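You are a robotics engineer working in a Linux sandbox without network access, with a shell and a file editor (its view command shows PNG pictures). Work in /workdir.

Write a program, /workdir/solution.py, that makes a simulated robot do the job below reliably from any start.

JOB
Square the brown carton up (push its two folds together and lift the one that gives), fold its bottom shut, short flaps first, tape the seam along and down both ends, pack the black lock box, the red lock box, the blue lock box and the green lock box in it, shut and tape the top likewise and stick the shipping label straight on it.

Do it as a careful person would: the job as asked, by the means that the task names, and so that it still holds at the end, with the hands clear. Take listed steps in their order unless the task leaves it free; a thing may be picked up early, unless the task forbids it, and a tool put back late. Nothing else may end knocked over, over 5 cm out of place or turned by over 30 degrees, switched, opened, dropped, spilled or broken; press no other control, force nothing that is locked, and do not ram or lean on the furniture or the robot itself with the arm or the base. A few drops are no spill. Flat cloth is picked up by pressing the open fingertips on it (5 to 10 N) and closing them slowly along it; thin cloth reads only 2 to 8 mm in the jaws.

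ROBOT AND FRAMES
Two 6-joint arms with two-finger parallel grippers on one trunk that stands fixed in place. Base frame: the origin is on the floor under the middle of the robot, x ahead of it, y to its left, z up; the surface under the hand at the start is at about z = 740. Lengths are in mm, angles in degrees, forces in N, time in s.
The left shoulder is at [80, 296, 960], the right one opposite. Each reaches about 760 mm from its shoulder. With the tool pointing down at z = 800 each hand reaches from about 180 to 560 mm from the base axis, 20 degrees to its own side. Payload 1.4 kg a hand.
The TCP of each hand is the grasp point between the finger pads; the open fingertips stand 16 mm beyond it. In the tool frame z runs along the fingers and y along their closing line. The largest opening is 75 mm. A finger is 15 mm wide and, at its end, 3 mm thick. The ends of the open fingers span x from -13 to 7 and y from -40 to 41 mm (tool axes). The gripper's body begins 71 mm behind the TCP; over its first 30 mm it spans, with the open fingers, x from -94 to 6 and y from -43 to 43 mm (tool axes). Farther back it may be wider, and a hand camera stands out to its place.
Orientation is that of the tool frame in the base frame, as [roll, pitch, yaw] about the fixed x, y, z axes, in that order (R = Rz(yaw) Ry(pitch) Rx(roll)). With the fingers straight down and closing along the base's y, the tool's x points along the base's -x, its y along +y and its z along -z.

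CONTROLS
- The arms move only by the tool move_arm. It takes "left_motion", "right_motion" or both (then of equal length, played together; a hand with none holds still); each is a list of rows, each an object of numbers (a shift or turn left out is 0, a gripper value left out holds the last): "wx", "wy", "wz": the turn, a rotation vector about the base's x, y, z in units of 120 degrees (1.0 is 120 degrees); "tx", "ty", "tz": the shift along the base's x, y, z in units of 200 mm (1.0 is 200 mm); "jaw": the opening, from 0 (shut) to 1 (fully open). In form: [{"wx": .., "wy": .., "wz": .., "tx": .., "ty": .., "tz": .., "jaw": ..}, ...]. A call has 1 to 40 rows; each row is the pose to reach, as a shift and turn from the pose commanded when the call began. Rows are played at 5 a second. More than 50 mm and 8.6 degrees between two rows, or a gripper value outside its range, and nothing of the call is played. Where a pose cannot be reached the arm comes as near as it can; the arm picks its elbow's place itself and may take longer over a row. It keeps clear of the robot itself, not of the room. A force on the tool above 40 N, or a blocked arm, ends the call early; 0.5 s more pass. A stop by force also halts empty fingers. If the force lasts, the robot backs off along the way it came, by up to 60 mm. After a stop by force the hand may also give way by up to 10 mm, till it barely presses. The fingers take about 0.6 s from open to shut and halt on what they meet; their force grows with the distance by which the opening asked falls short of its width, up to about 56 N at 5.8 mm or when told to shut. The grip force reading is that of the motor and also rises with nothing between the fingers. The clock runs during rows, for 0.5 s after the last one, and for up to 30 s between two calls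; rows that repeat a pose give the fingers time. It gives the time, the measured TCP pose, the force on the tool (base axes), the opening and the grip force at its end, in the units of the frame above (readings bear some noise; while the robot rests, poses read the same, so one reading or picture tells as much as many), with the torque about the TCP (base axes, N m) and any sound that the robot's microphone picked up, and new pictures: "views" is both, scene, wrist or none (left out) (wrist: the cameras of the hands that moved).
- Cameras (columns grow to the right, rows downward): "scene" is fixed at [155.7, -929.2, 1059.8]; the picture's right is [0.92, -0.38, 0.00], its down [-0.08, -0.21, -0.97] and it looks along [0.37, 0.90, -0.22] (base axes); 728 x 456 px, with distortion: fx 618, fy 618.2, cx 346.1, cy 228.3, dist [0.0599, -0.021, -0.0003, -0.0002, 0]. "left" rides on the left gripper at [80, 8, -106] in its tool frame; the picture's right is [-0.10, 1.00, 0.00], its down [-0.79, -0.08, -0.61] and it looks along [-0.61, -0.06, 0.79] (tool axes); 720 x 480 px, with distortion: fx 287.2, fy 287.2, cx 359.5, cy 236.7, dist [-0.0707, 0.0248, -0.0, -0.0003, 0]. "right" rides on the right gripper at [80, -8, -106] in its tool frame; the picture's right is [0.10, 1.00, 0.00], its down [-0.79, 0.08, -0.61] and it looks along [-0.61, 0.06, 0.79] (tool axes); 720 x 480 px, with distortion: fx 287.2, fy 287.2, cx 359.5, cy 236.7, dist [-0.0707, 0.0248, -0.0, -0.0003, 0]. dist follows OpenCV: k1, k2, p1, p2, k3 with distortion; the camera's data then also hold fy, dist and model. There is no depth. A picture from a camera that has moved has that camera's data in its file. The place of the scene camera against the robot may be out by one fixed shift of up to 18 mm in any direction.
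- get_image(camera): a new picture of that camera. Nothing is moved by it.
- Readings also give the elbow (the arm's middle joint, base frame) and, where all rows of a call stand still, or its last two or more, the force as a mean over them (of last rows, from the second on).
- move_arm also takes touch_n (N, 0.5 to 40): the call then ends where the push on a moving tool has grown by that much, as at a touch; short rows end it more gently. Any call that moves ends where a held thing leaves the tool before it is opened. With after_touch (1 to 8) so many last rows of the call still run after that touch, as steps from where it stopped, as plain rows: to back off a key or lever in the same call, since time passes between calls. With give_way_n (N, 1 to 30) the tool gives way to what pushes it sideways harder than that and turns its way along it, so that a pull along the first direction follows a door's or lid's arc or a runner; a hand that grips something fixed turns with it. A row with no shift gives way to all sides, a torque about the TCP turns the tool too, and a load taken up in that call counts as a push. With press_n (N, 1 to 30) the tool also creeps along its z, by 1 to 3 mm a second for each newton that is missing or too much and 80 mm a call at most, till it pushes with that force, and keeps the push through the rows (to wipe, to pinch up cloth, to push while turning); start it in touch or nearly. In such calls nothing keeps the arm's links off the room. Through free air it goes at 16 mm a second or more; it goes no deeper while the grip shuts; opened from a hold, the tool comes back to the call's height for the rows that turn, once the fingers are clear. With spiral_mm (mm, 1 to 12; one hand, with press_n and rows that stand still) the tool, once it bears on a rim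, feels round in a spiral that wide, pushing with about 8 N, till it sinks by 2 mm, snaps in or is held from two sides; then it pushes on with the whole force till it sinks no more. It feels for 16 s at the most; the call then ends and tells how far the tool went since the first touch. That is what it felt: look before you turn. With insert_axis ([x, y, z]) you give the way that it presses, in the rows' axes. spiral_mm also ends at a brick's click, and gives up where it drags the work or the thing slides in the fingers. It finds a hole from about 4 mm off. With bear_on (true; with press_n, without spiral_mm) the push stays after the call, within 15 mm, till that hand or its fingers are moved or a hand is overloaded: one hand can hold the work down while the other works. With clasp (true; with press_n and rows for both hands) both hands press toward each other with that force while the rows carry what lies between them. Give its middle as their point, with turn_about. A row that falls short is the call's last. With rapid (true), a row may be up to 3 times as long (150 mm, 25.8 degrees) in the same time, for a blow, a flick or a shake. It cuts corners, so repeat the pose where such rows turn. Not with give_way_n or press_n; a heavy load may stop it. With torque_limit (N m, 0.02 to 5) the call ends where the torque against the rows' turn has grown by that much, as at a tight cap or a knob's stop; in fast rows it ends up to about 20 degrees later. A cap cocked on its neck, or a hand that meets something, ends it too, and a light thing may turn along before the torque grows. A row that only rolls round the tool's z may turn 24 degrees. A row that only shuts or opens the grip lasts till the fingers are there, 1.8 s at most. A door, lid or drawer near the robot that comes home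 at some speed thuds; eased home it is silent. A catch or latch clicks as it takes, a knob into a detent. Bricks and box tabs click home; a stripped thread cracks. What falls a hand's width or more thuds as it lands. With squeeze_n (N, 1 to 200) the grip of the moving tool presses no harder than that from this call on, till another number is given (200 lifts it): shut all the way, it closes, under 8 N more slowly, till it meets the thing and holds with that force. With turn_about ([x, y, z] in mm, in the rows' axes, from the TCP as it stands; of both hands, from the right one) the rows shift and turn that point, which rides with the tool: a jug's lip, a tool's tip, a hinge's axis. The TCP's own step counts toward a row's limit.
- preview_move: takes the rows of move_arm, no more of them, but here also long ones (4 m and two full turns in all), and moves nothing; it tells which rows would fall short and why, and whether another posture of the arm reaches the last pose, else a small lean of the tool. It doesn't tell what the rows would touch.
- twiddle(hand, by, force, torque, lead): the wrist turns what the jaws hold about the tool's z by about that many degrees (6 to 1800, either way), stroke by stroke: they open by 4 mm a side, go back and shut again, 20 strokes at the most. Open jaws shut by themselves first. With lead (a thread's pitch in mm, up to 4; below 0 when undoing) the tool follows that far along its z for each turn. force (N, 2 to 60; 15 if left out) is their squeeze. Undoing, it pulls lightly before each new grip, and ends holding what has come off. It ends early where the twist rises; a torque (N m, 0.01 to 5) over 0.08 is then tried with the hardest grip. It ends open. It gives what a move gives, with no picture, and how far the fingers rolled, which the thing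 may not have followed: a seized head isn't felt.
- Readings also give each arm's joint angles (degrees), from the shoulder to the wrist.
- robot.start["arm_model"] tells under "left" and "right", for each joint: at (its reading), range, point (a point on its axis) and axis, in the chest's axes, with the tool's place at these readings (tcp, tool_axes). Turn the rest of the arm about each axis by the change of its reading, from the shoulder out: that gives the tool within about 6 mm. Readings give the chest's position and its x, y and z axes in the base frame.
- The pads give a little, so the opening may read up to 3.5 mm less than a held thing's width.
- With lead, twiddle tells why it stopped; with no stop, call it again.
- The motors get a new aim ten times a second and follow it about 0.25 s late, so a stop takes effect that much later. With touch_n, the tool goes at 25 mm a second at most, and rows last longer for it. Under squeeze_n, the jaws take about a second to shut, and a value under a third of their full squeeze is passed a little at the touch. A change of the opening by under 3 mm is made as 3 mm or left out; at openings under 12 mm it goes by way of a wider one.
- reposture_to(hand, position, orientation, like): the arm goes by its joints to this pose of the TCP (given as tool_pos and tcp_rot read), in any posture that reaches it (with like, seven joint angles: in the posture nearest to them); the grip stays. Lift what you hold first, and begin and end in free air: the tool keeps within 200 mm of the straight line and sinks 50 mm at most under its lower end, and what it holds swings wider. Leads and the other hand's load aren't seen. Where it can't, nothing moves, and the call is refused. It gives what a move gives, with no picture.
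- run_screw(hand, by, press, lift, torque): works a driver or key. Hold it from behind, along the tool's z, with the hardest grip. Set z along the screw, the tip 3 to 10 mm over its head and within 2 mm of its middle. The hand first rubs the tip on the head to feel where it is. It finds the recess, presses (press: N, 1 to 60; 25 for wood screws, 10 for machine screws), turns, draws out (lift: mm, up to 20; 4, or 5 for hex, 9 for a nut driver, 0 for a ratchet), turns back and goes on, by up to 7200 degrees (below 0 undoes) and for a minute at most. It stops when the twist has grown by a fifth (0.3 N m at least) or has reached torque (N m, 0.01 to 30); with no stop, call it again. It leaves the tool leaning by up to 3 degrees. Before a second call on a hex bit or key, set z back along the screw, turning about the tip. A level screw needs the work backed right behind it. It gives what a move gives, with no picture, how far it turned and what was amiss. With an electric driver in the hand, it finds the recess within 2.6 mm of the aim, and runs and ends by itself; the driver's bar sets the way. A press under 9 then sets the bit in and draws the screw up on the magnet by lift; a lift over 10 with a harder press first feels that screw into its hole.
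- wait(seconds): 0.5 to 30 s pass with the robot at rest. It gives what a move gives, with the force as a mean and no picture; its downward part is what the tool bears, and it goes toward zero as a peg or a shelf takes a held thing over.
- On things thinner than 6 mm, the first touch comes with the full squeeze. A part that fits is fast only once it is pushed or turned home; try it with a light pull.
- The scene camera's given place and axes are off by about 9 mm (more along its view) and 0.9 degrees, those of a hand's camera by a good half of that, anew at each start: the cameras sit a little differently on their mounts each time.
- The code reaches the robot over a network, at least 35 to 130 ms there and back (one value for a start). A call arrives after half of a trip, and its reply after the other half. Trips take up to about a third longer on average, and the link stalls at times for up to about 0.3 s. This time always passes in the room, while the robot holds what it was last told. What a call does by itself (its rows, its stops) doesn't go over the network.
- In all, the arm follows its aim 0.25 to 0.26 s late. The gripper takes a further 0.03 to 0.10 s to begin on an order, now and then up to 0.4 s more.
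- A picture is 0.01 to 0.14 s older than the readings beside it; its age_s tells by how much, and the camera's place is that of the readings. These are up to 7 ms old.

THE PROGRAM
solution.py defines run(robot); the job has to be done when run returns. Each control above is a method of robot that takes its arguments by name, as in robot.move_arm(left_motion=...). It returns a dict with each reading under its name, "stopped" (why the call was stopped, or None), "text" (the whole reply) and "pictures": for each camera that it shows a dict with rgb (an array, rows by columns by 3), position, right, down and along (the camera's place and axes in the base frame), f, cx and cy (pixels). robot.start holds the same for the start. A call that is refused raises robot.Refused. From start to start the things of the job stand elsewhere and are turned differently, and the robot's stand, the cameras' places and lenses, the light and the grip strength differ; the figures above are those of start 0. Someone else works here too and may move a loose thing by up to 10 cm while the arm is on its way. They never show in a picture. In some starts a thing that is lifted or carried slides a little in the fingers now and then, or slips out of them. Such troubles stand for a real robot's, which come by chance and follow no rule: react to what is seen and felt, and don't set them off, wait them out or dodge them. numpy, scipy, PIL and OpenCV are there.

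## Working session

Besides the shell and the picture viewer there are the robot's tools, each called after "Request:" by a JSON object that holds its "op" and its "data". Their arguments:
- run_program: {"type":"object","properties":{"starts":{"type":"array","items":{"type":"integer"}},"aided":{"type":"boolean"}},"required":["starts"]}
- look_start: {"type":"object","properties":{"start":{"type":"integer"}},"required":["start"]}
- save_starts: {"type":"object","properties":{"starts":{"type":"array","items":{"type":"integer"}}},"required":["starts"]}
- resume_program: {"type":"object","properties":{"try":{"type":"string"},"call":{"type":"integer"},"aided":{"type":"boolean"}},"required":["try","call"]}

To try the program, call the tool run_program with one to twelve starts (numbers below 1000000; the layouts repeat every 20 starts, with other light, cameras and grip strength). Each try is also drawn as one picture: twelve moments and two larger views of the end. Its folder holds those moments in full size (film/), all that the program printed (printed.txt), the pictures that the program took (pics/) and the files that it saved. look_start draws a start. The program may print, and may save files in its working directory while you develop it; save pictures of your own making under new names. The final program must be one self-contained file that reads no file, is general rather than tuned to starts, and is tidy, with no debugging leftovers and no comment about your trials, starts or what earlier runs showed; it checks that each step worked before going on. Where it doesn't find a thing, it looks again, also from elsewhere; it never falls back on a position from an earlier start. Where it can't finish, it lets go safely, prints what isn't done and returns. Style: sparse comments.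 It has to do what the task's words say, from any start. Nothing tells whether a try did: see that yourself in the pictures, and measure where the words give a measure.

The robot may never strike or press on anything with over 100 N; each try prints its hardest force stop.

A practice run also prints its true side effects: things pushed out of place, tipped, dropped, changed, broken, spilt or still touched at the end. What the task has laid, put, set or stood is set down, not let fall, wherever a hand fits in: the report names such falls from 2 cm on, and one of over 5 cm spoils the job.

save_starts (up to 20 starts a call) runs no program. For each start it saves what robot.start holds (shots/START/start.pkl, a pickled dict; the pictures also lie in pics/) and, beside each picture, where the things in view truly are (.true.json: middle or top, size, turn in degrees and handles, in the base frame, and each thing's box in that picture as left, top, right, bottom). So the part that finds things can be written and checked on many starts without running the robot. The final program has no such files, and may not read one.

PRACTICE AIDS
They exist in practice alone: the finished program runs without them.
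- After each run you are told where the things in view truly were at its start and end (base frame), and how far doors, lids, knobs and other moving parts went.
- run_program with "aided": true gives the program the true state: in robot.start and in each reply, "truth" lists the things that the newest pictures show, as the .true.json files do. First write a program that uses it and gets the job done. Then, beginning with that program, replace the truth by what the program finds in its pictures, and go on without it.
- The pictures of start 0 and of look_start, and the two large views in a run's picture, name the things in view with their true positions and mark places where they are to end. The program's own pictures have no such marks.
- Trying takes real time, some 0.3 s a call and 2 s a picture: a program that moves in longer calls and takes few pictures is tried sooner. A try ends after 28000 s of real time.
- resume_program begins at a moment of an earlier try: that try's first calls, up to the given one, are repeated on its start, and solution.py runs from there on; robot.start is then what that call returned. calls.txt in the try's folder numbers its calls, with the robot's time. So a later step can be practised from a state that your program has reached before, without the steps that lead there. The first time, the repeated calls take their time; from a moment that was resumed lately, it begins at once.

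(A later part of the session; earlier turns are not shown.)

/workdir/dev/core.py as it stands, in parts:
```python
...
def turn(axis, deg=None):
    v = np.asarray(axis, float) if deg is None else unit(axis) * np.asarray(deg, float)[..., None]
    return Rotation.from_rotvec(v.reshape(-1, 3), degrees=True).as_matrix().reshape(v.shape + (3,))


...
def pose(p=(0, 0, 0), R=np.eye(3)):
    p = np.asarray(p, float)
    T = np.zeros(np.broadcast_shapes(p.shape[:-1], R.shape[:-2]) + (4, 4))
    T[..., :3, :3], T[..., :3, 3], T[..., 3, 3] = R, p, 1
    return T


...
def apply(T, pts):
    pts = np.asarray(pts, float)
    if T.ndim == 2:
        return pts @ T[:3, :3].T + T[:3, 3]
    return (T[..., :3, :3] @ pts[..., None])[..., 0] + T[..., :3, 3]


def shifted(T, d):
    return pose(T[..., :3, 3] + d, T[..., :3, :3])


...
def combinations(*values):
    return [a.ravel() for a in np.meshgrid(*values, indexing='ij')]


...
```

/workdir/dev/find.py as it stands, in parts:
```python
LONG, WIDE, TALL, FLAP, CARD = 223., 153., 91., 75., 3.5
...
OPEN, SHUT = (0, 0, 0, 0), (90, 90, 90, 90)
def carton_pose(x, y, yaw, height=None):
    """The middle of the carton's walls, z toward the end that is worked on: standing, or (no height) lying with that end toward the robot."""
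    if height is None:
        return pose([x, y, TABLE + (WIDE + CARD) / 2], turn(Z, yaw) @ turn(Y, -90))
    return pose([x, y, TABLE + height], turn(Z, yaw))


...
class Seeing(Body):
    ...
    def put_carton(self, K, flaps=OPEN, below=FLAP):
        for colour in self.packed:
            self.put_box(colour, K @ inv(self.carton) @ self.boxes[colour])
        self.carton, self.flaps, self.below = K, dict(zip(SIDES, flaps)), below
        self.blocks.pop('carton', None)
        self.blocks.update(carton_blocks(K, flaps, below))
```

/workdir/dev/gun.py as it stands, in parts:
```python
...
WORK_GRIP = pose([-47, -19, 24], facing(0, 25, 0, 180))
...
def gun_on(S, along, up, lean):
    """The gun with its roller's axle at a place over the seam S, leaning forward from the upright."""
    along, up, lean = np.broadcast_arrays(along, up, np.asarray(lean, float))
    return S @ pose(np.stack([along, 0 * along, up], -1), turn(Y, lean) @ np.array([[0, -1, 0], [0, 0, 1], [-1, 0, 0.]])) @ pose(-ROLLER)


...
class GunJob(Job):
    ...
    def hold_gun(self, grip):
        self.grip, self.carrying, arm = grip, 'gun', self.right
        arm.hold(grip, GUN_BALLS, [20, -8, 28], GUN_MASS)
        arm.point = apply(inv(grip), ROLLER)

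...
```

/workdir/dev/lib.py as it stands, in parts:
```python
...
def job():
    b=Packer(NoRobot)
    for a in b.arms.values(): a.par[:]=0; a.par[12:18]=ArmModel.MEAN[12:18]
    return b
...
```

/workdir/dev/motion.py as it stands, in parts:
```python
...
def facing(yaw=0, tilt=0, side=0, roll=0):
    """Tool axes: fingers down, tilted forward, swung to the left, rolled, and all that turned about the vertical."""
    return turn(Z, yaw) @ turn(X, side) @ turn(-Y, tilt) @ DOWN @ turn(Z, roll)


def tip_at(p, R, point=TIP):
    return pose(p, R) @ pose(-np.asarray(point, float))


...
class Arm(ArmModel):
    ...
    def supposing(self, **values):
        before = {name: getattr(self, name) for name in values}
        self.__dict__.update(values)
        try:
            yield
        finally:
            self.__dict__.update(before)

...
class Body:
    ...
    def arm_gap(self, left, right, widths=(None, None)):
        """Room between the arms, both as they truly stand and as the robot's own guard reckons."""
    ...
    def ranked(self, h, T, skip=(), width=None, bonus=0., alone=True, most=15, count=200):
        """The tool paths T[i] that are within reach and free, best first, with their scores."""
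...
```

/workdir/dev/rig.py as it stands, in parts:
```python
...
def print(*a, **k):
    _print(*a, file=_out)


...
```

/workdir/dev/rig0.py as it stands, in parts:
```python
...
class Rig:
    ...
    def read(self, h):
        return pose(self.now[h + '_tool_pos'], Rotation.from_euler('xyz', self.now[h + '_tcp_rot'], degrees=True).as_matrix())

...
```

```bash
cd /workdir/dev; cat label.py main.py; cat s.sh dr.sh build.sh e50.py
```

```text
LABEL_BAR, LABEL_FREE = -28., 99.
LABEL_BALLS = np.array([[x, y, z, 14] for x in (-26, 0, 26) for y, z in ((12, 0), (38, -3), (62, -8), (85, -15), (70, -35))])


def tab(F, y, z, pitch):
    """The label's held end over the frame F, pointing down by pitch."""
    y, z, pitch = np.broadcast_arrays(y, z, np.asarray(pitch, float))
    return F @ pose(np.stack([0 * y, y, z], -1), turn(-X, pitch))


class LabelJob(PackJob):
    labelled = False

    def find_label(self, views=()):
        F = self.label
        spot = lambda views: LABEL_TOP.spot(views, placing(F), (.8, 200), turns=np.arange(-60, 61, 7.5))
        self.put_label(place(self.find('label', apply(F, 75 * Z), spot, views, ('left',), 260.)))
        return near(F, self.label, 6, 3)

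    def label_place(self):
        return self.carton @ pose([-32, 0, TALL / 2 + 2], turn(Z, 180))

    def plan_label(self):
        """The left hand's grip on the label's free end, and its way in and up again."""
        pitch, swing, up = (a[:, None] for a in combinations(np.arange(0, 41, 5), np.arange(-50, 51, 10), [1, -1]))
        grips = tip_at(0 * Z, turn(Z, swing) @ np.array([axes(Y, y=s * Z) for s in up[:, 0]])[:, None])
        pinch = tab(self.label @ pose(75 * Z), LABEL_BAR, 0, pitch) @ pose((57 - LABEL_FREE - LABEL_BAR) * Y) @ grips
        peel = tab(self.label @ pose(75 * Z), [-37, -22, -7, -7], [11, 44, 76, 125], pitch + (30 - pitch) * [.3, 1, 1, 1]) @ grips
        ways = np.concatenate([shifted(pinch @ pose(-50 * Z), -pitch[..., None] / 4 * Z), shifted(pinch, -pitch[..., None] / 4 * Z), pinch, peel], 1)
        stick = tab(self.label_place(), [-10, -32], [120, 8], 30) @ grips
        ease = np.minimum(self.left.room(stick).min(1), 10) * 2 - pitch[:, 0] / 4 - np.abs(swing[:, 0]) / 8 - 20
        found = self.ranked('left', ways, ('label', 'table', *COLOURS), 40, ease, most=6)
        if not found:
            raise Failed('the label is out of reach')
        i = found[0][1]
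        print('label', found[0][0], pitch[i, 0], swing[i, 0], up[i, 0])  # dev
        return grips[i, 0], ways[i]

    def take_label(self):
        """Pinches the end that stands out from the feeder and peels the label off."""
        arm = self.left
        self.park('right')
        self.find_label()
        self.grip, way = self.plan_label()
        self.travel(left=way[0], jaw={'left': 40})
        self.go(left=way[1], speed=50, hold=1)
        self.go(left=way[2], rows=5, jaw={'left': 0}, hold=4)
        self.go(left=way[3:], speed=30, hold=1, views='wrist')
        self.show_label()  # dev
        arm.hold(self.grip, LABEL_BALLS)
        self.carrying = 'label'
        del self.blocks['label']

    def check_label(self):
        """Looks from above how the label sits in the fingers. False where it sits otherwise than was thought."""
        F = self.left.now @ inv(self.grip)

        def spot(views):
            with self.left.supposing(held=NOTHING):
                views = self.seen()
            slips = [[x, y, 0, 0, 0, yaw] for x in (0, -8, 8) for y in (0, -10) for yaw in (0, -8, 8, -16, 16)]
            seen, share, length = HELD_LABEL.carried(views, F, [6, 6, 2, 4, 1.5, 10], slips)
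            print('   in hand label', placing(inv(F) @ seen), round(share, 2), round(length))  # dev
            return place(placing(inv(F) @ seen) * [1, 0, 1], 0) if share > .7 and length > 180 else None

        slip = self.find('label', apply(F, 50 * Y), spot, (), ('right',), 230.)
        self.grip = inv(slip) @ self.grip
        self.left.hold(self.grip, LABEL_BALLS)
        return near(slip, pose(), 10, 4)

    def plan_dabs(self, G, left):
        """How the right hand stands to press the label down, its fingers spread across it."""
        lean, side, way_round = combinations(np.arange(-10, 51, 10), [-8, -4, 0, 4, 8], [90, -90])
        R = G[:3, :3] @ turn(-X, lean) @ turn(Y, side) @ turn(Z, way_round) @ DOWN
        ways = tip_at(apply(G, [[0, 50, 40], [0, 50, 0], [0, 20, 0], [0, -54, 0], [0, -54, 20]]), R[:, None])
        found = self.ranked('right', ways, 'carton', 60, -np.abs(side) - np.abs(lean - 15) / 10)
        if not found:
            raise Failed('the label cannot be pressed on')
        with self.left.supposing(held=NOTHING):
            score, i = max((score + min(self.arm_gap(left, ways[i, 2], (0, 60)), 15), i) for score, i in found)
        print('dabs', score, lean[i], side[i], way_round[i])  # dev
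        return R[i]

    def dab(self, G, R, places, stay=False):
        for y in places:
            T = tip_at(apply(G, y * Y), R)
            self.go(right=shifted(T, 8 * Z), speed=70)
            self.go(right=T, rows=4, push={'right': -7 * Z}, hold=1)
            if not (stay and y == places[-1]):
                self.go(right=shifted(T, 8 * Z), rows=2, push={'right': 0 * Z})

    def stick_label(self):
        """The label's far end lands first and is pressed on; the left hand slips out, and the rest is pressed on."""
        for attempt in range(4):
            self.travel(left=tab(self.label_place(), -10, 90, 30) @ self.grip, hold=1)
            self.show_label()  # dev
            if self.check_label() & self.find_carton(self.seen(), ('right',)):
                break
        G = self.label_place()
        way = tab(G, [-10, -10, -21, -27, -30, -32], [80, 61, 45, 30, 18, 10], 30) @ self.grip
        R = self.plan_dabs(G, way[-1])
        self.go(left=way[0], speed=50, hold=1)
        self.go(left=way[1:], speed=25, hold=1)
        self.show_label()  # dev
        self.left.held = NOTHING
        self.travel(right=tip_at(apply(G, [0, 50, 40]), R), jaw={'right': 44})
        self.dab(G, R, (50, 35, 20), True)
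        self.go(left=shifted(way[-1], 4 * Z), jaw={'left': 10}, hold=3)
        self.go(left=shifted(way[-1], 4 * Z - 45 * G[:3, 1]), speed=25)
        self.left.drop()
        self.carrying, self.labelled = None, True
        self.go(left=self.above('left', 50) @ pose(-40 * Z), right=shifted(self.right.goal, 8 * Z), push={'right': 0 * Z})
        self.dab(G, R, (7, -6, -19, -32, -45))
        self.go(right=self.above('right', 50))

    def smooth_label(self):
        """Looks where the label lies and presses it on all over."""
        self.park('left')
        G = self.label_place()
        spot = lambda views: STUCK_LABEL.spot(views, placing(G), (.7, 150), 40, np.arange(-15, 16, 5))
        L = place(self.find('label', G[:3, 3], spot, (), ('right',), 230.), G[2, 3])
        print('   stuck', placing(inv(G) @ L), [(round(f[1], 2), round(f[2])) for f in STUCK_LABEL.fits])  # dev
        self.show_label()  # dev
        R = self.plan_dabs(L, self.left.goal)
        self.travel(right=tip_at(apply(L, [0, 50, 40]), R), jaw={'right': 56})
        self.dab(L, R, np.linspace(50, -50, 7))
        self.stay('right', jaw={'right': 14})
        self.dab(L, R, np.linspace(-50, 50, 8))
        self.go(right=self.above('right', 50), views='wrist')
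        self.show_label()  # dev
        if not near(G, L, 40, 8):
            print('The label is not straight.')

    def put_label_on(self):
        if not self.labelled:
            if self.carrying is None:
                self.set_up()
                self.take_label()
            self.stick_label()
        self.smooth_label()

    def put_label_back(self):
        way = tab(self.label @ pose(75 * Z), -42, [70, 3], 15) @ self.grip
        self.travel(left=way[0])
        self.go(left=way[1], speed=30)
        self.release('left', 10)
        self.go(left=way[1] @ pose(-50 * Z), speed=25)


class Packer(LabelJob):
    def back_off(self, h):
        arm, height = self.arms[h], 70
        if arm.load is None:
            arm.point = TIP
            if .8 < arm.width < 8:
                self.stay(h, jaw={h: 26}, hold=2)
        if self.carton is not None and (np.abs(apply(inv(self.carton), arm.tip)[:2]) < [WIDE / 2, LONG / 2]).all():
            height = max(height, self.carton[2, 3] + TALL / 2 + FLAP + 30 - arm.tip[2])
        for goal in (lambda: self.above(h, 15) @ pose(-15 * Z), lambda: self.above(h, height)):
            with suppress(Failed):
                self.go(**{h: goal()}, speed=60)

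    def recover(self):
        """Takes the force off, backs both hands away, sets down what they hold and finds what may have moved."""
        thing, lost = self.carrying, False
        h = 'left' if self.left.load else 'right'
        self.stay(*HANDS, push={h: 0 * Z for h in HANDS}, hold=3)
        if thing not in (None, 'label') and self.arms[h].width < 15:
            F = place(placing(self.arms[h].now @ inv(self.grip)))
            self.put_gun(F) if thing == 'gun' else self.put_box(thing, F)
            self.release(h, 0)
            lost = True
        for hand in HANDS:
            self.back_off(hand)
        if self.carton is not None:
            with suppress(Failed):
                self.inspect_carton()
        if thing == 'gun':
            self.find_gun() if lost else self.lay_gun(self.gun)
        elif thing in COLOURS:
            self.seek_box(thing) if lost else self.set_box(h, self.boxes[thing])
        self.park(*HANDS)

    def seal(self):
        """Folds the upper end shut and tapes it; once more where the tape broke or a flap springs up."""
        for attempt in range(2):
            self.ready_gun()
            self.find_carton()
            self.set_up()
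            self.fold()
            self.fetch_gun()
            whole = self.tape()
            self.lay_gun(self.gun)
            self.find_carton()
            print('sealed', whole, self.shut)  # dev
            if not self.shut:
                raise Failed('the tape does not hold')
            if whole:
                break
        self.taped += 1

    def steps(self):
        return (('looking the table over', self.survey), ('making room', self.choose_work_place), ('squaring the carton up', self.square),
                ('standing it on end', self.set_up), ('folding and taping the bottom', self.seal), ('turning it over', self.set_up),
                ('packing the boxes', self.pack), ('folding and taping the top', self.seal), ('putting the tape gun back', self.return_gun),
                ('labelling', self.put_label_on), ('clearing the hands', lambda: self.park(*HANDS)))

    def work_through(self):
        steps, trouble = self.steps(), (Failed, self.robot.Refused)
        for k, (name, step) in enumerate(steps):
            if not self.first <= k < self.last: continue  # dev
            for attempt in range(5):
                try:
                    print('STEP', k, name, self.count, self.reply['time'], round(time.process_time()))  # dev
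                    step()
                    break
                except trouble as reason:
                    print(f'Trouble with {name}: {reason}')
                    print('TROUBLE at', self.count)  # dev
                for retry in range(2):
                    with suppress(*trouble):
                        self.recover()
                        break
                    print('RECOVERY failed', self.count)  # dev
            else:
                with suppress(*trouble):
                    if self.carrying == 'label':
                        self.put_label_back()
                    self.park(*HANDS)
                return print('Not done: ' + ', '.join(name for name, step in steps[k:]))
        print('DONE', self.count, self.reply['time'])  # dev
#!/bin/bash
# s.sh run starts...: compact logs
cd /workdir; r=$1; shift
for s in "$@"; do echo "== $s"; sed -E 's/^(#[0-9]+) t=.* (heard: .*|stopped: .{0,70}).*$/\1 \2/; s/bb=90 fb=90 lb=90 rb=90//; s/([0-9]\.[0-9][0-9])[0-9]{3,}/\1/g; s/\. / /g; s/\.\]/]/g; s/ +/ /g; s/\[ /[/g; s/ \]/]/g; s/ lock box//; s/brown carton/flat/; s/blue tape gun/gun/' runs/${r}_start$s/out.txt | grep -v "^resumed" | grep -E "${G:-.}" | cut -c1-${W:-170} | tail -n ${T:-200}; tail -n 3 runs/${r}_start$s/printed.txt | cut -c1-200; done
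#!/bin/bash
# dr.sh call code run...: dry runs, two at a time
cd /workdir; n=$1; code=$2; shift; shift
printf '%s\n' "$@" | xargs -P 2 -I{} sh -c "timeout 270 python3 dev/dry.py {} $n \"$code\" > /tmp/dry_{}.txt 2>&1"
for r in "$@"; do echo == $r; sed -E 's/([0-9]\.[0-9])[0-9]{4,}/\1/g; s/ +/ /g; s/\[ /[/g; s/\. / /g' /tmp/dry_$r.txt | grep -v "^resumed\|^walls\|in hand" | cut -c1-${W:-150}; done
#!/bin/bash
cd /workdir/dev; cat core.py vision.py sight.py space.py motion.py find.py boxes.py job.py gun.py fold.py pack.py label.py main.py rig.py "$@" > ../solution.py; python3 -m py_compile ../solution.py


SRC = (None, None)


def main(g):
    g.do()
```

```bash
cd /workdir/dev; cat rig.py; cat snd.py; cat ed.py
```

```text
import pickle, time, copy, threading, os
np.set_printoptions(precision=1, suppress=True, linewidth=200, legacy='1.25')
_out = open('out.txt', 'a', buffering=1)
_print = print
LIMIT = [1500]


def _watch():
    while time.process_time() < LIMIT[0]:
        time.sleep(5)
    _print('watchdog', flush=True)
    os._exit(3)


threading.Thread(target=_watch, daemon=True).start()


def print(*a, **k):
    _print(*a, file=_out)


class Dev:
    """Logging and resuming."""
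    quiet = False

    def resume(self, src=None, cal=None):
        self.log, self.shots = [], {}
        if src and os.path.exists(f'/workdir/runs/{src}/log2.pkl'):
            self.log = [l for l in pickle.load(open(f'/workdir/runs/{src}/log2.pkl', 'rb')) if l['reply']['time'] <= self.reply['time'] + .01]
            for h in HANDS:
                self.arms[h].__dict__.update(copy.deepcopy(self.log[-1]['arms'][h]))
            self.__dict__.update(copy.deepcopy(self.log[-1].get('memo', {})))
            self.count = self.log[-1]['n']
        elif src:
            old = [l for l in pickle.load(open(f'/workdir/runs/{src}/log.pkl', 'rb')) if l[2]['time'] <= self.reply['time'] + .01]
            self.count = old[-1][0]
            for h in HANDS:
                arm = self.arms[h]
                arm.aim = old[-1][1][h]
                arm.lead = ik(h, arm.aim)[0] - arm.q
        else:
            self.count = 0
        if cal:
            for h, p in pickle.load(open(f'/workdir/dev/{cal}.pkl', 'rb')).items():
                self.arms[h].par = p
        Body.take(self, self.reply)
        self.blocks.update(FURNITURE)
        self.__dict__.setdefault('known', {}).update({t['name']: t for t in self.reply.get('truth', [])})
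        self.t0 = time.time()
        print('resumed', self.count, self.reply['time'])
        return self

    def take(self, reply):
        before = {h: self.arms[h].read for h in HANDS}
        Body.take(self, reply)
        self.count += 1
        for t in reply.get('truth', []):
            was = self.__dict__.setdefault('known', {}).get(t['name'])
            if was and 'pivot' not in t and 'inside' not in t['name'] and norm(np.subtract(t['centre'], was['centre'])) > 9 and not any(s in t['name'] for s in (str(self.carrying), 'label' * (self.left.load is not None) or '?')):
                print('   MOVED', self.count, t['name'], np.subtract(t['centre'], was['centre']), round(wrap(t.get('yaw', 0) - was.get('yaw', 0))), t.get('tilt'))
        self.__dict__.setdefault('known', {}).update({t['name']: t for t in reply.get('truth', [])})
        extra = [k + ': ' + str(v) for k, v in reply.items() if v and not any(s in k for s in (
            'tool_pos', 'tcp_rot', 'force', 'torque', 'width', 'joint', 'elbow', 'chest', 'text', 'time', 'truth', 'pictures'))]
        s = f"#{self.count} t={reply['time']} ({time.time() - self.t0:.0f})"
        for h, a in self.arms.items():
            if apart(before[h], a.read)[0] > .25 or np.any(a.push):
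                p = apply(a.now, a.point)
                s += f" | {h[0]} {p} err {p - apply(a.goal, a.point)} F {a.exerted()} w {a.width}"
        if not self.quiet or extra:
            print(s, *extra)
        memo = {k: v for k, v in self.__dict__.items() if k in getattr(self, 'MEMO', ())}
        self.log.append({'n': self.count, 'arms': {h: copy.deepcopy(a.__dict__) for h, a in self.arms.items()}, 'memo': copy.deepcopy(memo),
                         'reply': {k: v for k, v in reply.items() if k not in ('pictures', 'text')}})
        for h in reply.get('pictures') or {}:
            if h in HANDS:
                self.shots[self.count, h] = {k: v for k, v in self.view(h).__dict__.items() if k not in ('rgb', 'free')} | {'width': self.arms[h].width}
                cv2.imwrite(f'c{self.count:03d}_{h}.png', reply['pictures'][h]['rgb'][..., 2::-1])
            else:
                cv2.imwrite(f'c{self.count:03d}_{h}.png', reply['pictures'][h]['rgb'][..., 2::-1])

    def save(self):
        pickle.dump(self.log, open('log2.pkl', 'wb'))
        pickle.dump(self.shots, open('shots.pkl', 'wb'))

    def truth(self):
        return {t['name'].replace('brown carton ', ''): t for t in self.reply.get('truth', [])}

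    def carton_true(self, end='bottom'):
        T, P, Q = self.truth(), [], []
        s = 1 if end == 'bottom' else -1
        for n, t in T.items():
            w = n.split()
            if n == 'brown carton':
                P.append([-76.5, 0, 0]); Q.append(t['centre'])
            elif 'pivot' in t and w[0] in ('front', 'back', 'left', 'right'):
                c = {'front': [-76.5, 0, 46], 'back': [76.5, 0, 46], 'left': [0, 111.5, 42], 'right': [0, -111.5, 42]}[w[0]]
                P.append([c[0], c[1], c[2] * {'wall': 0, 'bottom': 1, 'top': -1}[w[1]]]); Q.append(t['centre' if w[1] == 'wall' else 'pivot'])
        if len(P) < 3:
            return None
        P, Q = np.array(P, float) * [s, 1, s], np.array(Q, float)
        R = Rotation.align_vectors(Q - Q.mean(0), P - P.mean(0))[0].as_matrix()
        return pose(Q.mean(0) - R @ P.mean(0), R)

    def state(self, *a):
        T, K = self.truth(), self.carton_true()
        print('    ', *a, K is not None and f"K {K[:3, 3]} yaw {bearing(K[:3, 1]) - 90:.1f}" + (f" z {K[:3, 2].round(2).tolist()}" if abs(K[2, 2]) < .9995 else ''),
              *[''.join(w[0] for w in k.split()[:2]) + '=' + str(round(t['now'])) for k, t in sorted(T.items()) if 'now' in t and (abs(t['now']) > 2.5 and k not in ('back wall', 'left wall'))])


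class Rig(Dev, Packer):
    MEMO = ("seam", "bias", "trim", "end", "grip", "flaps", "below", 'carton', 'blocks', 'gun', 'boxes', 'label', 'notes', 'start', 'known', 'top', 'flat', 'shear',
            'leaflet', 'home', 'work', 'gauge', 'rest', 'todo', 'packed', 'zone', 'carrying', 'gun_used', 'stage', 'sounds', 'labelled', 'taped')
    first, last = 0, 99

    def do(self, first=0, last=99):
        self.first, self.last, self.quiet = first, last, True
        self.taped = max(self.taped, (first > 4) + (first > 7))
        self.work_through()

    def survey(self):
        super().survey()
        self.frame()
        self.stay('left', 'right')

    def frame(self):
        """Turn and shift from the true frame into the calibrated one, from the things as first found."""
        P, Q = [], []
        for n, F in [(c + ' lock box', B) for c, B in self.boxes.items()] + [('shipping label', self.label), ('brown carton', self.flat), ('blue tape gun', self.gun)]:
            if n in self.known:
                P.append([*self.known[n]['centre'][:2], 0]); Q.append([*F[:2, 3], 0])
        P, Q = np.array(P), np.array(Q)
        R = turn(Z, rotvec(Rotation.align_vectors(Q - Q.mean(0), P - P.mean(0))[0].as_matrix())[2] * 0 + np.degrees(np.arctan2(np.cross(P - P.mean(0), Q - Q.mean(0))[:, 2].sum(), ((P - P.mean(0)) * (Q - Q.mean(0))).sum())))
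        self.gauge = pose(Q.mean(0) - R @ P.mean(0), R)
        print('gauge', round(bearing(R[:, 0]), 2), (Q - P).mean(0)[:2], 'left over', np.abs(apply(self.gauge, P) - Q).max())

    def against(self, name, F, shape, offset=0, period=360):
        t = {t['name']: t for t in self.reply.get('truth', [])}.get(name)
        fits = [(round(f[1], 2), round(f[2])) for f in getattr(shape, 'fits', [])]
        e = t and placing(F) - placing(self.gauge @ place([*t['centre'][:2], t['yaw'] + offset]))
        print('  found', self.count, name, placing(F), fits, 'err', t and np.r_[e[:2], wrap(e[2], period)], (t or {}).get('tilt') or '')

    def find_flat(self, *a, **k):
        r = super().find_flat(*a, **k); self.against('brown carton', self.flat, FLAT_CARTON, 90); return r

    def find_gun(self, *a, **k):
        r = super().find_gun(*a, **k); 'gauge' in self.__dict__ and self.against('blue tape gun', self.gun, GUN); return r

    def find_box(self, c, *a, **k):
        r = super().find_box(c, *a, **k); self.against(c + ' lock box', self.boxes[c], BOX_TOP, 0, 180); return r

    def find_carton(self, *a, **k):
        r = super().find_carton(*a, **k)
        K, C = self.carton_true('top' if self.below < FLAP else 'bottom'), self.carton
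        K = K is not None and self.gauge @ K
        print('  found', self.count, 'carton', C[:3, 3], round(bearing(C[:3, 1]) - 90, 1), 'shear', round(self.shear, 1), np.array(list(self.flaps.values())).round(),
              [(round(f[1], 2), round(f[2])) for f in self.shape.fits], 'err', K is not False and np.r_[(C - K)[:3, 3], wrap(bearing(C[:3, 1]) - bearing(K[:3, 1]), 180)])
        self.state()
        return r

    def show_box(self, h, colour):
        t = self.truth().get(colour + ' lock box')
        B = self.arms[h].now @ inv(self.grip)
        print('   box', self.count, colour, self.arms[h].width, t and ('err', apply(B, 18 * Z) - apply(self.gauge, t['centre']), round(wrap(bearing(B[:3, 0]) - t['yaw'] - bearing(self.gauge[:3, 0]), 180), 1), t['tilt']), 'F', self.arms[h].exerted())

    def show_gun(self):
        t = self.truth().get('blue tape gun')
        F = self.right.now @ inv(self.grip)
        print('   gun', self.count, self.right.width, t and ('err', apply(F, 29 * Z) - apply(self.gauge, t['centre']), round(wrap(bearing(F[:3, 0]) - t['yaw'] - bearing(self.gauge[:3, 0])), 1), t['tilt']), 'F', self.right.exerted())

    def show_label(self):
        t, G = self.truth().get('shipping label'), self.label_place()
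        print('   label', self.count, self.left.width, t and (apply(inv(G) @ self.gauge, t['centre']), round(wrap(t['yaw'] + bearing(self.gauge[:3, 0]) - bearing(G[:3, 0]), 180), 1), t['tilt'], np.array(t['foot_top_z']) - G[2, 3]), 'F', self.left.exerted() @ G[:3, :3])

    def show_packed(self):
        K, T = self.carton_true('top'), self.truth()
        at = lambda K, F: np.r_[(inv(K) @ F)[:2, 3], wrap(bearing((inv(K) @ F)[:3, 0]) - 90, 180)]
        K = K is not None and (K if K[:3, 0] @ self.carton[:3, 0] > 0 else K @ pose(R=turn(Z, 180)))
        for c in self.packed:
            t = T.get(c + ' lock box')
            print('   packed', c, at(self.carton, self.boxes[c]), 'true', t and K is not False and (at(K, place([*t['centre'][:2], t['yaw']])), t['centre'][2], t['tilt']))

    def wall_angle(self):
        return 180 - self.truth()['back wall']['now']


def run(robot):
    g = Rig(robot).resume(*SRC)
    try:
        main(g)
    except Failed as e:
        print('FAILED', e)
    except Exception:
        import traceback
        print(traceback.format_exc())
    finally:
        g.save()
import re,sys,glob
for f in sys.argv[1:]:
    out=[];h=''
    for l in open(f'/workdir/runs/{f}/out.txt'):
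        m=re.match(r'#\d+ .*heard: ([a-z, ]*)',l)
        if m: h=''.join(w.strip()[0] for w in m.group(1).split(',') if w.strip()).replace('s','S'); continue
        m=re.match(r'\s+(\d+) (-?\d+) (-?\d+) (\d+) F ',l)
        if m:
            if m.group(2)=='-140': out.append(f'\n  #{m.group(1)}')
            out.append((h if 'S' not in h else f'{h}@{m.group(2)},{m.group(3)},{m.group(4)}') or '.'); h=''
        elif l.startswith('sealed'): out.append(h+' '+l.strip()[7:]); h=''
    print(f,' '.join(out))
def sub(p, a, b, new):
    p='/workdir/dev/'+p; s=open(p).read(); i=s.index(a); j=s.index(b, i) if b else len(s)
    open(p,'w').write(s[:i]+new+s[j:])
def rep(p, a, b):
    p='/workdir/dev/'+p; s=open(p).read(); assert a in s, a; open(p,'w').write(s.replace(a,b))
```

```bash
cd /workdir/dev; grep -n "def steady" -A22 ../dev_bak_074/gun.py | cut -c1-220; grep -h "^steady" ../runs/07[47]_start*/out.txt | cut -c1-80; cat lib.py | head -40; cat dry.py | head -70
```

```text
123:    def steady(self, rights):
124-        """The left fingertips press the carton down beside the seam, clear of these poses of the right hand."""
125-        along, azimuth, tilt, roll = combinations([75, 92], np.arange(225, 276, 10), [40, 50, 60], np.arange(0, 360, 30))
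126-        T = tip_at(apply(self.seam, np.c_[along, 0 * along - 53, 0 * along]), facing(azimuth, tilt, 0, roll))
127-        ways = shifted(T[:, None], np.array([30, 0])[:, None] * Z)
128-        score, i = np.array(self.ranked('left', ways, 'carton', 0, -tilt / 10, count=400)).T
129-        i = i.astype(int)
130-        with self.left.supposing(push=-18 * Z), self.right.supposing(push=0 * Z):
131-            gap = np.min([self.arm_gap(T[i], right[None], (0, None)) for right in rights], 0)
132-        k = np.argmax(np.minimum(gap, 20) + score / 3)
133-        print('steady', gap[k], score[k], along[i[k]], azimuth[i[k]], tilt[i[k]], roll[i[k]])
134-        self.go(left=shifted(self.left.goal, 25 * Z), push={'left': 0 * Z}, speed=50)
135-        self.travel(left=ways[i[k], 0], jaw={'left': 0})
136-        self.go(left=shifted(T[i[k]], 2 * Z), speed=50)
137-        self.go(left=T[i[k]], speed=5, push={'left': -14 * Z})
138-        self.state(self.count, 'steady', self.left.exerted(), apply(inv(self.seam), self.left.tip))
139-
140-    def tape(self):
141-        """Up one end, along the seam and down the other, where leaning back brings the blade onto the tape. False where the strip is not whole."""
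142-        self.seam = self.carton @ pose((TALL / 2 + 2) * Z, turn(Z, 90))
143-        self.bias, self.trim, self.sounds = -4.5 * Z, np.zeros(3), []
144-        self.travel(right=gun_on(self.seam, -160, -55, 0) @ self.grip, views='wrist')
145-        self.roll(-140, -TAPE_DEPTH, 0, 0 * X)
steady 21.167001419275948 10.0 92 265 50 270
steady 20.98158415709222 11.0 92 265 40 300
steady 19.727629560873567 10.0 92 255 50 180
steady 21.729669464987595 11.0 92 275 40 300
steady 20.437660003920854 10.0 92 275 50 300
steady 20.77630146504889 11.0 92 275 40 300
steady 21.145087007474714 10.704336422937061 92 245 40 240
steady 20.63328859657939 10.0 92 265 50 300
steady 21.757581131748026 10.0 92 265 50 180
steady 22.36968914559172 10.0 92 275 50 300
steady 21.37325649288652 11.0 92 265 40 300
steady 24.42682032553717 10.0 92 275 50 300
steady 20.41873591092812 11.0 92 265 40 300
steady 20.509497039776697 10.0 92 265 50 330
import pickle, json, glob, sys, os
exec(open('/workdir/dev/core.py').read()); exec(open('/workdir/dev/vision.py').read()); exec(open('/workdir/dev/sight.py').read())
np.set_printoptions(precision=1, suppress=True, linewidth=200)
def arms_of(par):
    A={h:ArmModel(h) for h in HANDS}
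    for h in HANDS: A[h].par=par[h]
    return A
def load_views(f, arms=None):
    out=[]
    for d in pickle.load(open(f,'rb')):
        v=View.__new__(View); v.__dict__.update(d)
        if arms and v.hand: v.T=arms[v.hand].camera(v.read,v.told)
        out.append(v)
    return out
def truth0(s):
    T={}
    for c in ['scene','left','right']:
        for t in json.load(open(f'/workdir/shots/{s%20}/pics/000_{c}.true.json'))['things']: T[t['name']]=t
    return T
def mosaic(views,z,step=1.,lo=(50,-700),hi=(950,560)):
    G=level_grid(z,step,lo,hi); S=[v.sample(G) for v in views]
    I=np.array([np.where(m[...,None],a,np.nan) for a,m in S],np.float32)
    import warnings; warnings.simplefilter('ignore')
    return np.nan_to_num(np.nanmedian(I,0)).astype(np.uint8), G
exec(open('/workdir/dev/space.py').read()); exec(open('/workdir/dev/motion.py').read())
def shots(run):
    out={}
    for (n,h),d in pickle.load(open(f'/workdir/runs/{run}/shots.pkl','rb')).items():
        f=f'/workdir/runs/{run}/c{n:03d}_{h}.png'
        if not os.path.exists(f): continue
        v=View.__new__(View); v.__dict__.update(d)
        v.rgb=np.ascontiguousarray(cv2.imread(f)[...,::-1]); v.free=np.full(v.rgb.shape[:2],255,np.uint8)
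        v.hide(v.read,finger_hulls(d['width']),7); v.free[355:]=0
        out[n,h[0]]=v
    return out
def logs(run):
    return {l['n']:l for l in pickle.load(open(f'/workdir/runs/{run}/log2.pkl','rb'))}
def plane(v,T,xr,yr,step=.25,tick=10,label=''):
    x,y=np.meshgrid(np.arange(xr[0],xr[1],step),np.arange(yr[1],yr[0],-step))
    im=v.sample(apply(T,np.dstack([x,y,0*x])))[0][...,::-1].copy()
# dry run against a perfect robot and perfect sight: dry.py run call [experiment code]
import os, sys
os.makedirs('/tmp/dry%d' % os.getpid(), exist_ok=True); os.chdir('/tmp/dry%d' % os.getpid())
open('out.txt','w').close()
exec(open('/workdir/solution.py').read())
src, n0 = sys.argv[1], int(sys.argv[2])
class Fake:
    Refused = Exception
    def __init__(s):
        l = [l for l in pickle.load(open(f'/workdir/runs/{src}/log2.pkl','rb')) if l['n']==n0][0]; s.start = dict(l['reply']); s.r = dict(s.start)
    def move_arm(s, **a):
        r = dict(s.r); r.pop('pictures', None); r['truth'] = []
        for h in HANDS:
            if h+'_motion' in a:
                T = fk(h, g.arms[h].q)
                r[h+'_tool_pos'] = list(T[:3,3]); r[h+'_tcp_rot'] = list(Rotation.from_matrix(T[:3,:3]).as_euler('xyz', degrees=True))
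                n = len(a[h+'_motion']); j = a[h+'_motion'][-1].get('jaw')
                if j is not None: r[h+'_gripper_width'] = 75*j or {20: 55, 200: 22}.get(a.get('squeeze_n'), 3 * ('squeeze_n' in a))
        r['time'] = round(r['time']+n*.2+.6,1); r['stopped']=None; r['heard']='rip' if g.carrying=='gun' else None
        s.r = r
        return r
class V:
    T = pose(); hide = lambda *a: 0; hand = 'right'
Seeing.seen = lambda s, *a: [V()]
def _find(self, name, target, spot, views=(), hands=HANDS, far=330., **options):
    if not views: self.watch(target, hands, far, **options)
    if name == 'carton':
        K = self.carton; return np.array([*K[:2, 3], bearing(K[:3, 1]) - 90, 0, *self.flaps.values()])
    if name == 'label' and self.carrying: return pose()
    if name == 'label' and self.labelled: return placing(self.label_place())
    return placing({'flat carton': self.flat, 'tape gun': self.gun, 'label': self.label}.get(name, self.boxes.get(name.split()[0])))
Seeing.find = _find
Shape.fit = lambda s, v, p: (np.array(p, float), 1, 1000 - abs(p[3]))
Shape.carried = lambda s, v, F, *a: (F, 1, 1000)
Shape.fits = []
Rig.wall_angle = lambda s: 0
Shape.spot = lambda s, v, p, *a: p; View.hide = Rig.show_packed = Rig.show_label = Rig.state = Rig.against = Rig.show_box = Rig.show_gun = Rig.frame = Rig.survey = lambda *a: None
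Rig.inspect_carton = Rig.find_carton = Seeing.find_carton; Shape.stays = lambda *a: True
g = Rig(Fake()).resume(src)
g.__dict__.setdefault('home', g.gun); g.__dict__.pop('seen', 0)
try: exec(sys.argv[3]) if len(sys.argv) > 3 else main(g)
except Failed as e: print('FAILED', e)
except Exception as e:
    import traceback; print(traceback.format_exc()[-900:])
_print(''.join(l for l in open('out.txt') if l[0] != '#')[-int(os.environ.get('N', 6000)):], 'end', g.reply['time'], round(time.process_time()), flush=True)
os._exit(0)
```

```bash
cd /workdir/dev; cat > /tmp/t_steady.py <<'EOF'
exec(open('/workdir/dev/lib.py').read())
EOF
sed -n 40,100p lib.py | cut -c1-200; cd /workdir; G="steady|^ +[0-9]+ (1[0-9][0-9]|96) " W=210 dev/s.sh 077 100 | head -30
```

```text
    im=v.sample(apply(T,np.dstack([x,y,0*x])))[0][...,::-1].copy()
    o=im.copy()
    for a in range(int(np.ceil(xr[0]/tick))*tick,xr[1],tick):
        u=int((a-xr[0])/step); cv2.line(o,(u,0),(u,o.shape[0]),(255,255,0),1)
    for a in range(int(np.ceil(yr[0]/tick))*tick,yr[1],tick):
        u=int((yr[1]-a)/step); cv2.line(o,(0,u),(o.shape[1],u),(255,255,0),1)
    im=cv2.addWeighted(im,.8,o,.2,0)
    for a in range(int(np.ceil(xr[0]/tick/2))*tick*2,xr[1],tick*2): cv2.putText(im,str(a),(int((a-xr[0])/step)+1,10),0,.35,(0,255,255),1)
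    for a in range(int(np.ceil(yr[0]/tick/2))*tick*2,yr[1],tick*2): cv2.putText(im,str(a),(0,int((yr[1]-a)/step)-1),0,.35,(0,255,255),1)
    cv2.putText(im,label,(30,im.shape[0]-6),0,.5,(0,255,255),1)
    return im
def sheet(ims,cols,out='/workdir/v/m.png'):
    H=max(i.shape[0] for i in ims); W=max(i.shape[1] for i in ims)
    M=np.zeros(((len(ims)+cols-1)//cols*H,cols*W,3),np.uint8)
    for k,i in enumerate(ims):
        r,c=divmod(k,cols); M[r*H:r*H+i.shape[0],c*W:c*W+i.shape[1]]=i
    cv2.imwrite(out,M)
class NoRobot:
    start={'left_tool_pos':[317,236,955],'left_tcp_rot':[180,0,180],'right_tool_pos':[317,-99,961],'right_tcp_rot':[180,0,180]}
def model():
    b=Body(NoRobot)
    for a in b.arms.values(): a.par[:]=0; a.par[12:18]=ArmModel.MEAN[12:18]
    return b
for _f in ('find','boxes','job','gun','fold','pack','label','main'): exec(open(f'/workdir/dev/{_f}.py').read())
def job():
    b=Packer(NoRobot)
    for a in b.arms.values(): a.par[:]=0; a.par[12:18]=ArmModel.MEAN[12:18]
    return b
def true_carton(l,end='bottom'):
    s=open('/workdir/dev/rig.py').read(); ns=dict(globals())
    exec('class D:\n'+s[s.index('    def truth(self)'):s.index('    def state(self')],ns)
    d=ns['D'](); d.reply=l['reply']; return d.carton_true(end)
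def draw(im,v,pts,col=(0,255,255),closed=True):
    pts=np.asarray(pts,float); pts=np.r_[pts,pts[:1]] if closed else pts
    for a,b in zip(pts[:-1],pts[1:]):
        u=v.project(np.linspace(a,b,12)); u=u[u[:,0]>-5e3]
        if len(u)>1: cv2.polylines(im,[(u*16).astype(np.int32)],False,col,1,cv2.LINE_AA,4)
def draw_carton(im,v,K,flaps=(0,0,0,0),col=(0,255,255)):
    for side,a in zip(SIDES,flaps):
        h=(LONG if side%180==0 else WIDE)/2
        draw(im,v,apply(K@flap_pose(side,a),[[0,2-h,0],[0,2-h,FLAP],[0,h-2,FLAP],[0,h-2,0]]),col)
        draw(im,v,apply(K@flap_pose(side,0),[[0,-h,0],[0,-h,-TALL],[0,h,-TALL],[0,h,0]]),col)
def draw_box(im,v,B,col=(255,0,255)):
    draw(im,v,apply(B,[[x*47.5,y*28,36] for x,y in ((1,1),(1,-1),(-1,-1),(-1,1))]),col)
== 100
 64 105 [0 -0.1 -3.1] [-0.7 0.9 -3.7] K [420.8 -131.7 861.2] yaw 37.3 lb=107 rb=109 rw=90
 65 118 [-0.9 1.3 -1.7] [-0.2 0.3 -4.9] K [421.5 -130.7 861.2] yaw 37.2 lb=122 rb=124 rw=90
steady 20.63 10.0 92 265 50 300
 122 steady [0.1 0.3 -14.8] [92.6 -50.8 3.9] K [429.5 -128.1 861.2] yaw 40.1 
 126 96 12 38 F [1.1 0.9 -4.4] err [0.3 -0.7 0.2] bias [-0.3 0 -5.6] trim [1.8 -2.5 3.7] slid -1.6 K [429.5 -128.1 861.2] yaw 40.1 
 127 108 17 42 F [-0.1 -0.3 0.2] err [1.8 -1.1 3.5] bias [-0.3 0 -5.6] trim [0.7 -1.9 1.6] slid -1.6 K [429.5 -128.1 861.2] yaw 40.1 
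 128 135 14 44 F [0.3 0.3 0.1] err [-1.3 -0.6 1.7] bias [0 0 -5.6] trim [1.5 -1.5 0.6] slid -1.5 K [429.5 -128.1 861.2] yaw 40.1 
 129 136 -11 46 F [0.3 0.1 0.4] err [0.3 -1.2 2.4] bias [0 0 -5.6] trim [1.3 -0.8 -0.9] slid -1.6 K [429.4 -128.2 861.2] yaw 40.0 
 130 126 -11 47 F [-0.8 0.5 0.3] err [-3.1 0.1 -0.4] bias [-3.1 0 -5.6] trim [1.3 -0.9 -0.6] slid -1.1 K [429.5 -128.1 861.2] yaw 40.1 
 131 125 -11 47 F [-4.8 1.5 -0.2] err [-4.7 -1.2 2.6] bias [-5.1 0 -5.6] trim [1.3 -0.2 -2.2] slid -1.9 K [444 -125.5 862.2] yaw 47.0 
 132 125 -28 47 F [-5.8 0.4 -0.9] err [-4.4 0.4 3.7] bias [-7.1 0 -5.6] trim [1.3 -0.4 -4.4] slid -2.1 K [448.5 -124.5 862.6] yaw 49.1 
 133 125 -45 47 F [-4 1.1 -0.3] err [-17 7.7 2.2] bias [-9.1 0 -5.6] trim [1.3 -5.1 -5.7] slid -1.3 K [478.3 -107.5 867.8] yaw 66.2 z [-0.06, 0.03, 1.0] 
 134 125 -62 47 F [0.1 0.5 1.1] err [-76.3 27.7 8.9] bias [-9.1 0 -5.6] trim [1.3 -5.1 -5.7] slid 25.1 K [492.3 -15.3 896.8] yaw -245.1 z [-0.4, -0.1, 0.91] bb=90 bt=13 fb=90 lb=90 rb=90
 135 125 -62 41 F [0.8 0.4 0.5] err [-55.6 26.2 8.5] bias [-9.1 0 -5.6] trim [1.3 -5.1 -5.7] slid 24.7 K [491.7 -16.8 896.6] yaw -245.5 z [-0.4, -0.1, 0.91] bb=90 bt=13 fb=90 lb=90 rb=90
 136 135 -62 41 F [-0.4 -2.1 -1] err [-8.6 7.1 -5.7] bias [-9.1 0 -5.6] trim [6.4 -9.3 -2.3] slid 22.1 K [492.3 -19.5 895.5] yaw -245.5 z [-0.4, -0.13, 0.91] bb=90 bt=14 fb=90 lb=90 rb=90
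```

```bash
cd /workdir/dev; cat > /tmp/t_steady.py <<'EOF'
exec(open('/workdir/dev/lib.py').read())
g=job()
for W in ((425,-135,39),(410,-165,39),(440,-95,39),(445,-120,48),(410,-150,30)):
  g.put_carton(carton_pose(*W, TALL/2+FLAP), SHUT); g.seam = g.carton @ pose((TALL / 2 + 2) * Z, turn(Z, 90))
  g.hold_gun(WORK_GRIP)
  rights=gun_on(g.seam @ pose(-4.5*Z), [60, 108, 134, 125, 128], [12, 17, 5, -62, -62], [30, 42, 45, 47, 31]) @ g.grip
  for spread in (0,45,70):
    along, azimuth, tilt, roll = combinations([45,60,70,80], np.arange(-40, 41, 10), [30,40, 50, 60,70], [0,180] if spread else np.arange(0,360,30))
    aside=-(51+ (spread/2)*np.abs(np.sin(np.radians(azimuth))))
    ok=(aside-(spread/2)*np.abs(np.sin(np.radians(azimuth)))>-73)&(along+spread/2<108)
    T = tip_at(apply(g.seam, np.c_[along, aside, 0 * along]), facing(azimuth+W[2]+180, tilt, 0, roll))
    ways = shifted(T[:, None], np.array([30, 0])[:, None] * Z)
    r=g.ranked('left', ways, 'carton', spread, -tilt / 10, count=400)
    if not r: print(W,spread,'none'); continue
    score, i = np.array(r).T; i=i.astype(int)
    with g.left.supposing(push=-18 * Z), g.right.supposing(push=0 * Z):
        gap = np.min([g.arm_gap(T[i], right[None], (spread, 22)) for right in rights], 0)
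    gap[~ok[i]]=-99
    print(W,spread,[(round(gap[k]),round(score[k]),along[i[k]],azimuth[i[k]],tilt[i[k]],roll[i[k]]) for k in np.argsort(-gap)[:5]])
EOF
timeout 250 python3 /tmp/t_steady.py
```

```text
(425, -135, 39) 0 [(25, 8, np.int64(80), np.int64(30), np.int64(70), np.int64(240)), (25, 8, np.int64(80), np.int64(30), np.int64(70), np.int64(270)), (25, 8, np.int64(80), np.int64(30), np.int64(70), np.int64(180)), (25, 8, np.int64(80), np.int64(40), np.int64(70), np.int64(270)), (25, 8, np.int64(80), np.int64(40), np.int64(70), np.int64(240))]
(425, -135, 39) 45 [(18, -2, np.int64(80), np.int64(20), np.int64(50), np.int64(180)), (17, -1, np.int64(80), np.int64(20), np.int64(40), np.int64(180)), (-99, 12, np.int64(80), np.int64(40), np.int64(30), np.int64(0)), (-99, 12, np.int64(80), np.int64(30), np.int64(30), np.int64(180)), (-99, 11, np.int64(80), np.int64(30), np.int64(40), np.int64(180))]
(425, -135, 39) 70 [(-99, 12, np.int64(80), np.int64(40), np.int64(30), np.int64(0)), (-99, 11, np.int64(80), np.int64(30), np.int64(30), np.int64(180)), (-99, 11, np.int64(80), np.int64(40), np.int64(40), np.int64(0)), (-99, 11, np.int64(80), np.int64(30), np.int64(40), np.int64(180)), (-99, 11, np.int64(70), np.int64(40), np.int64(40), np.int64(0))]
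(410, -165, 39) 0 [(26, 8, np.int64(80), np.int64(30), np.int64(70), np.int64(0)), (26, 8, np.int64(80), np.int64(30), np.int64(70), np.int64(300)), (26, 8, np.int64(80), np.int64(30), np.int64(70), np.int64(330)), (26, 8, np.int64(80), np.int64(40), np.int64(70), np.int64(0)), (26, 0, np.int64(80), np.int64(20), np.int64(70), np.int64(0))]
(410, -165, 39) 45 [(25, -1, np.int64(60), np.int64(20), np.int64(60), np.int64(180)), (24, -1, np.int64(60), np.int64(20), np.int64(50), np.int64(180)), (22, -3, np.int64(70), np.int64(20), np.int64(60), np.int64(0)), (22, -3, np.int64(70), np.int64(20), np.int64(70), np.int64(180)), (21, 1, np.int64(70), np.int64(20), np.int64(60), np.int64(180))]
(410, -165, 39) 70 [(-99, 12, np.int64(80), np.int64(40), np.int64(30), np.int64(0)), (-99, 12, np.int64(80), np.int64(30), np.int64(30), np.int64(180)), (-99, 12, np.int64(70), np.int64(30), np.int64(30), np.int64(180)), (-99, 11, np.int64(70), np.int64(40), np.int64(30), np.int64(0)), (-99, 11, np.int64(80), np.int64(40), np.int64(40), np.int64(0))]
(440, -95, 39) 0 [(19, 5, np.int64(45), np.int64(30), np.int64(70), np.int64(210)), (19, -4, np.int64(45), np.int64(30), np.int64(70), np.int64(240)), (18, 2, np.int64(70), np.int64(30), np.int64(70), np.int64(240)), (18, -4, np.int64(60), np.int64(30), np.int64(70), np.int64(270)), (18, 0, np.int64(60), np.int64(30), np.int64(70), np.int64(240))]
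(440, -95, 39) 45 [(-99, 12, np.int64(80), np.int64(40), np.int64(30), np.int64(180)), (-99, 12, np.int64(80), np.int64(40), np.int64(30), np.int64(0)), (-99, 11, np.int64(70), np.int64(40), np.int64(30), np.int64(180)), (-99, 11, np.int64(70), np.int64(40), np.int64(30), np.int64(0)), (-99, 11, np.int64(80), np.int64(40), np.int64(40), np.int64(180))]
(440, -95, 39) 70 [(-99, 12, np.int64(80), np.int64(40), np.int64(30), np.int64(180)), (-99, 12, np.int64(70), np.int64(40), np.int64(30), np.int64(180)), (-99, 12, np.int64(80), np.int64(40), np.int64(30), np.int64(0)), (-99, 12, np.int64(60), np.int64(40), np.int64(30), np.int64(180)), (-99, 11, np.int64(80), np.int64(40), np.int64(40), np.int64(180))]
(445, -120, 48) 0 [(26, 8, np.int64(80), np.int64(30), np.int64(70), np.int64(0)), (26, 8, np.int64(80), np.int64(20), np.int64(70), np.int64(240)), (26, 8, np.int64(80), np.int64(20), np.int64(70), np.int64(270)), (26, 8, np.int64(80), np.int64(30), np.int64(70), np.int64(300)), (26, 8, np.int64(80), np.int64(20), np.int64(70), np.int64(330))]
(445, -120, 48) 45 [(27, 8, np.int64(60), np.int64(20), np.int64(70), np.int64(0)), (26, 8, np.int64(60), np.int64(20), np.int64(70), np.int64(180)), (25, 9, np.int64(60), np.int64(20), np.int64(60), np.int64(180)), (24, 8, np.int64(70), np.int64(20), np.int64(70), np.int64(0)), (24, 10, np.int64(60), np.int64(20), np.int64(50), np.int64(180))]
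(445, -120, 48) 70 [(-99, 12, np.int64(80), np.int64(40), np.int64(30), np.int64(0)), (-99, 12, np.int64(80), np.int64(30), np.int64(30), np.int64(0)), (-99, 12, np.int64(70), np.int64(40), np.int64(30), np.int64(0)), (-99, 12, np.int64(60), np.int64(40), np.int64(30), np.int64(0)), (-99, 12, np.int64(45), np.int64(40), np.int64(30), np.int64(0))]
(410, -150, 30) 0 [(19, -5, np.int64(70), np.int64(30), np.int64(70), np.int64(180)), (18, -4, np.int64(80), np.int64(30), np.int64(70), np.int64(180)), (8, -1, np.int64(60), np.int64(30), np.int64(60), np.int64(180)), (7, 1, np.int64(45), np.int64(30), np.int64(70), np.int64(150)), (6, 2, np.int64(80), np.int64(30), np.int64(70), np.int64(150))]
(410, -150, 30) 45 [(-99, 12, np.int64(80), np.int64(40), np.int64(30), np.int64(180)), (-99, 11, np.int64(80), np.int64(40), np.int64(40), np.int64(180)), (-99, 11, np.int64(70), np.int64(40), np.int64(40), np.int64(180)), (-99, 11, np.int64(60), np.int64(40), np.int64(40), np.int64(180)), (-99, 11, np.int64(45), np.int64(40), np.int64(40), np.int64(180))]
(410, -150, 30) 70 [(-99, 11, np.int64(80), np.int64(40), np.int64(40), np.int64(180)), (-99, 11, np.int64(70), np.int64(40), np.int64(40), np.int64(180)), (-99, 11, np.int64(60), np.int64(40), np.int64(40), np.int64(180)), (-99, 11, np.int64(80), np.int64(40), np.int64(30), np.int64(180)), (-99, 10, np.int64(80), np.int64(40), np.int64(50), np.int64(180))]
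```

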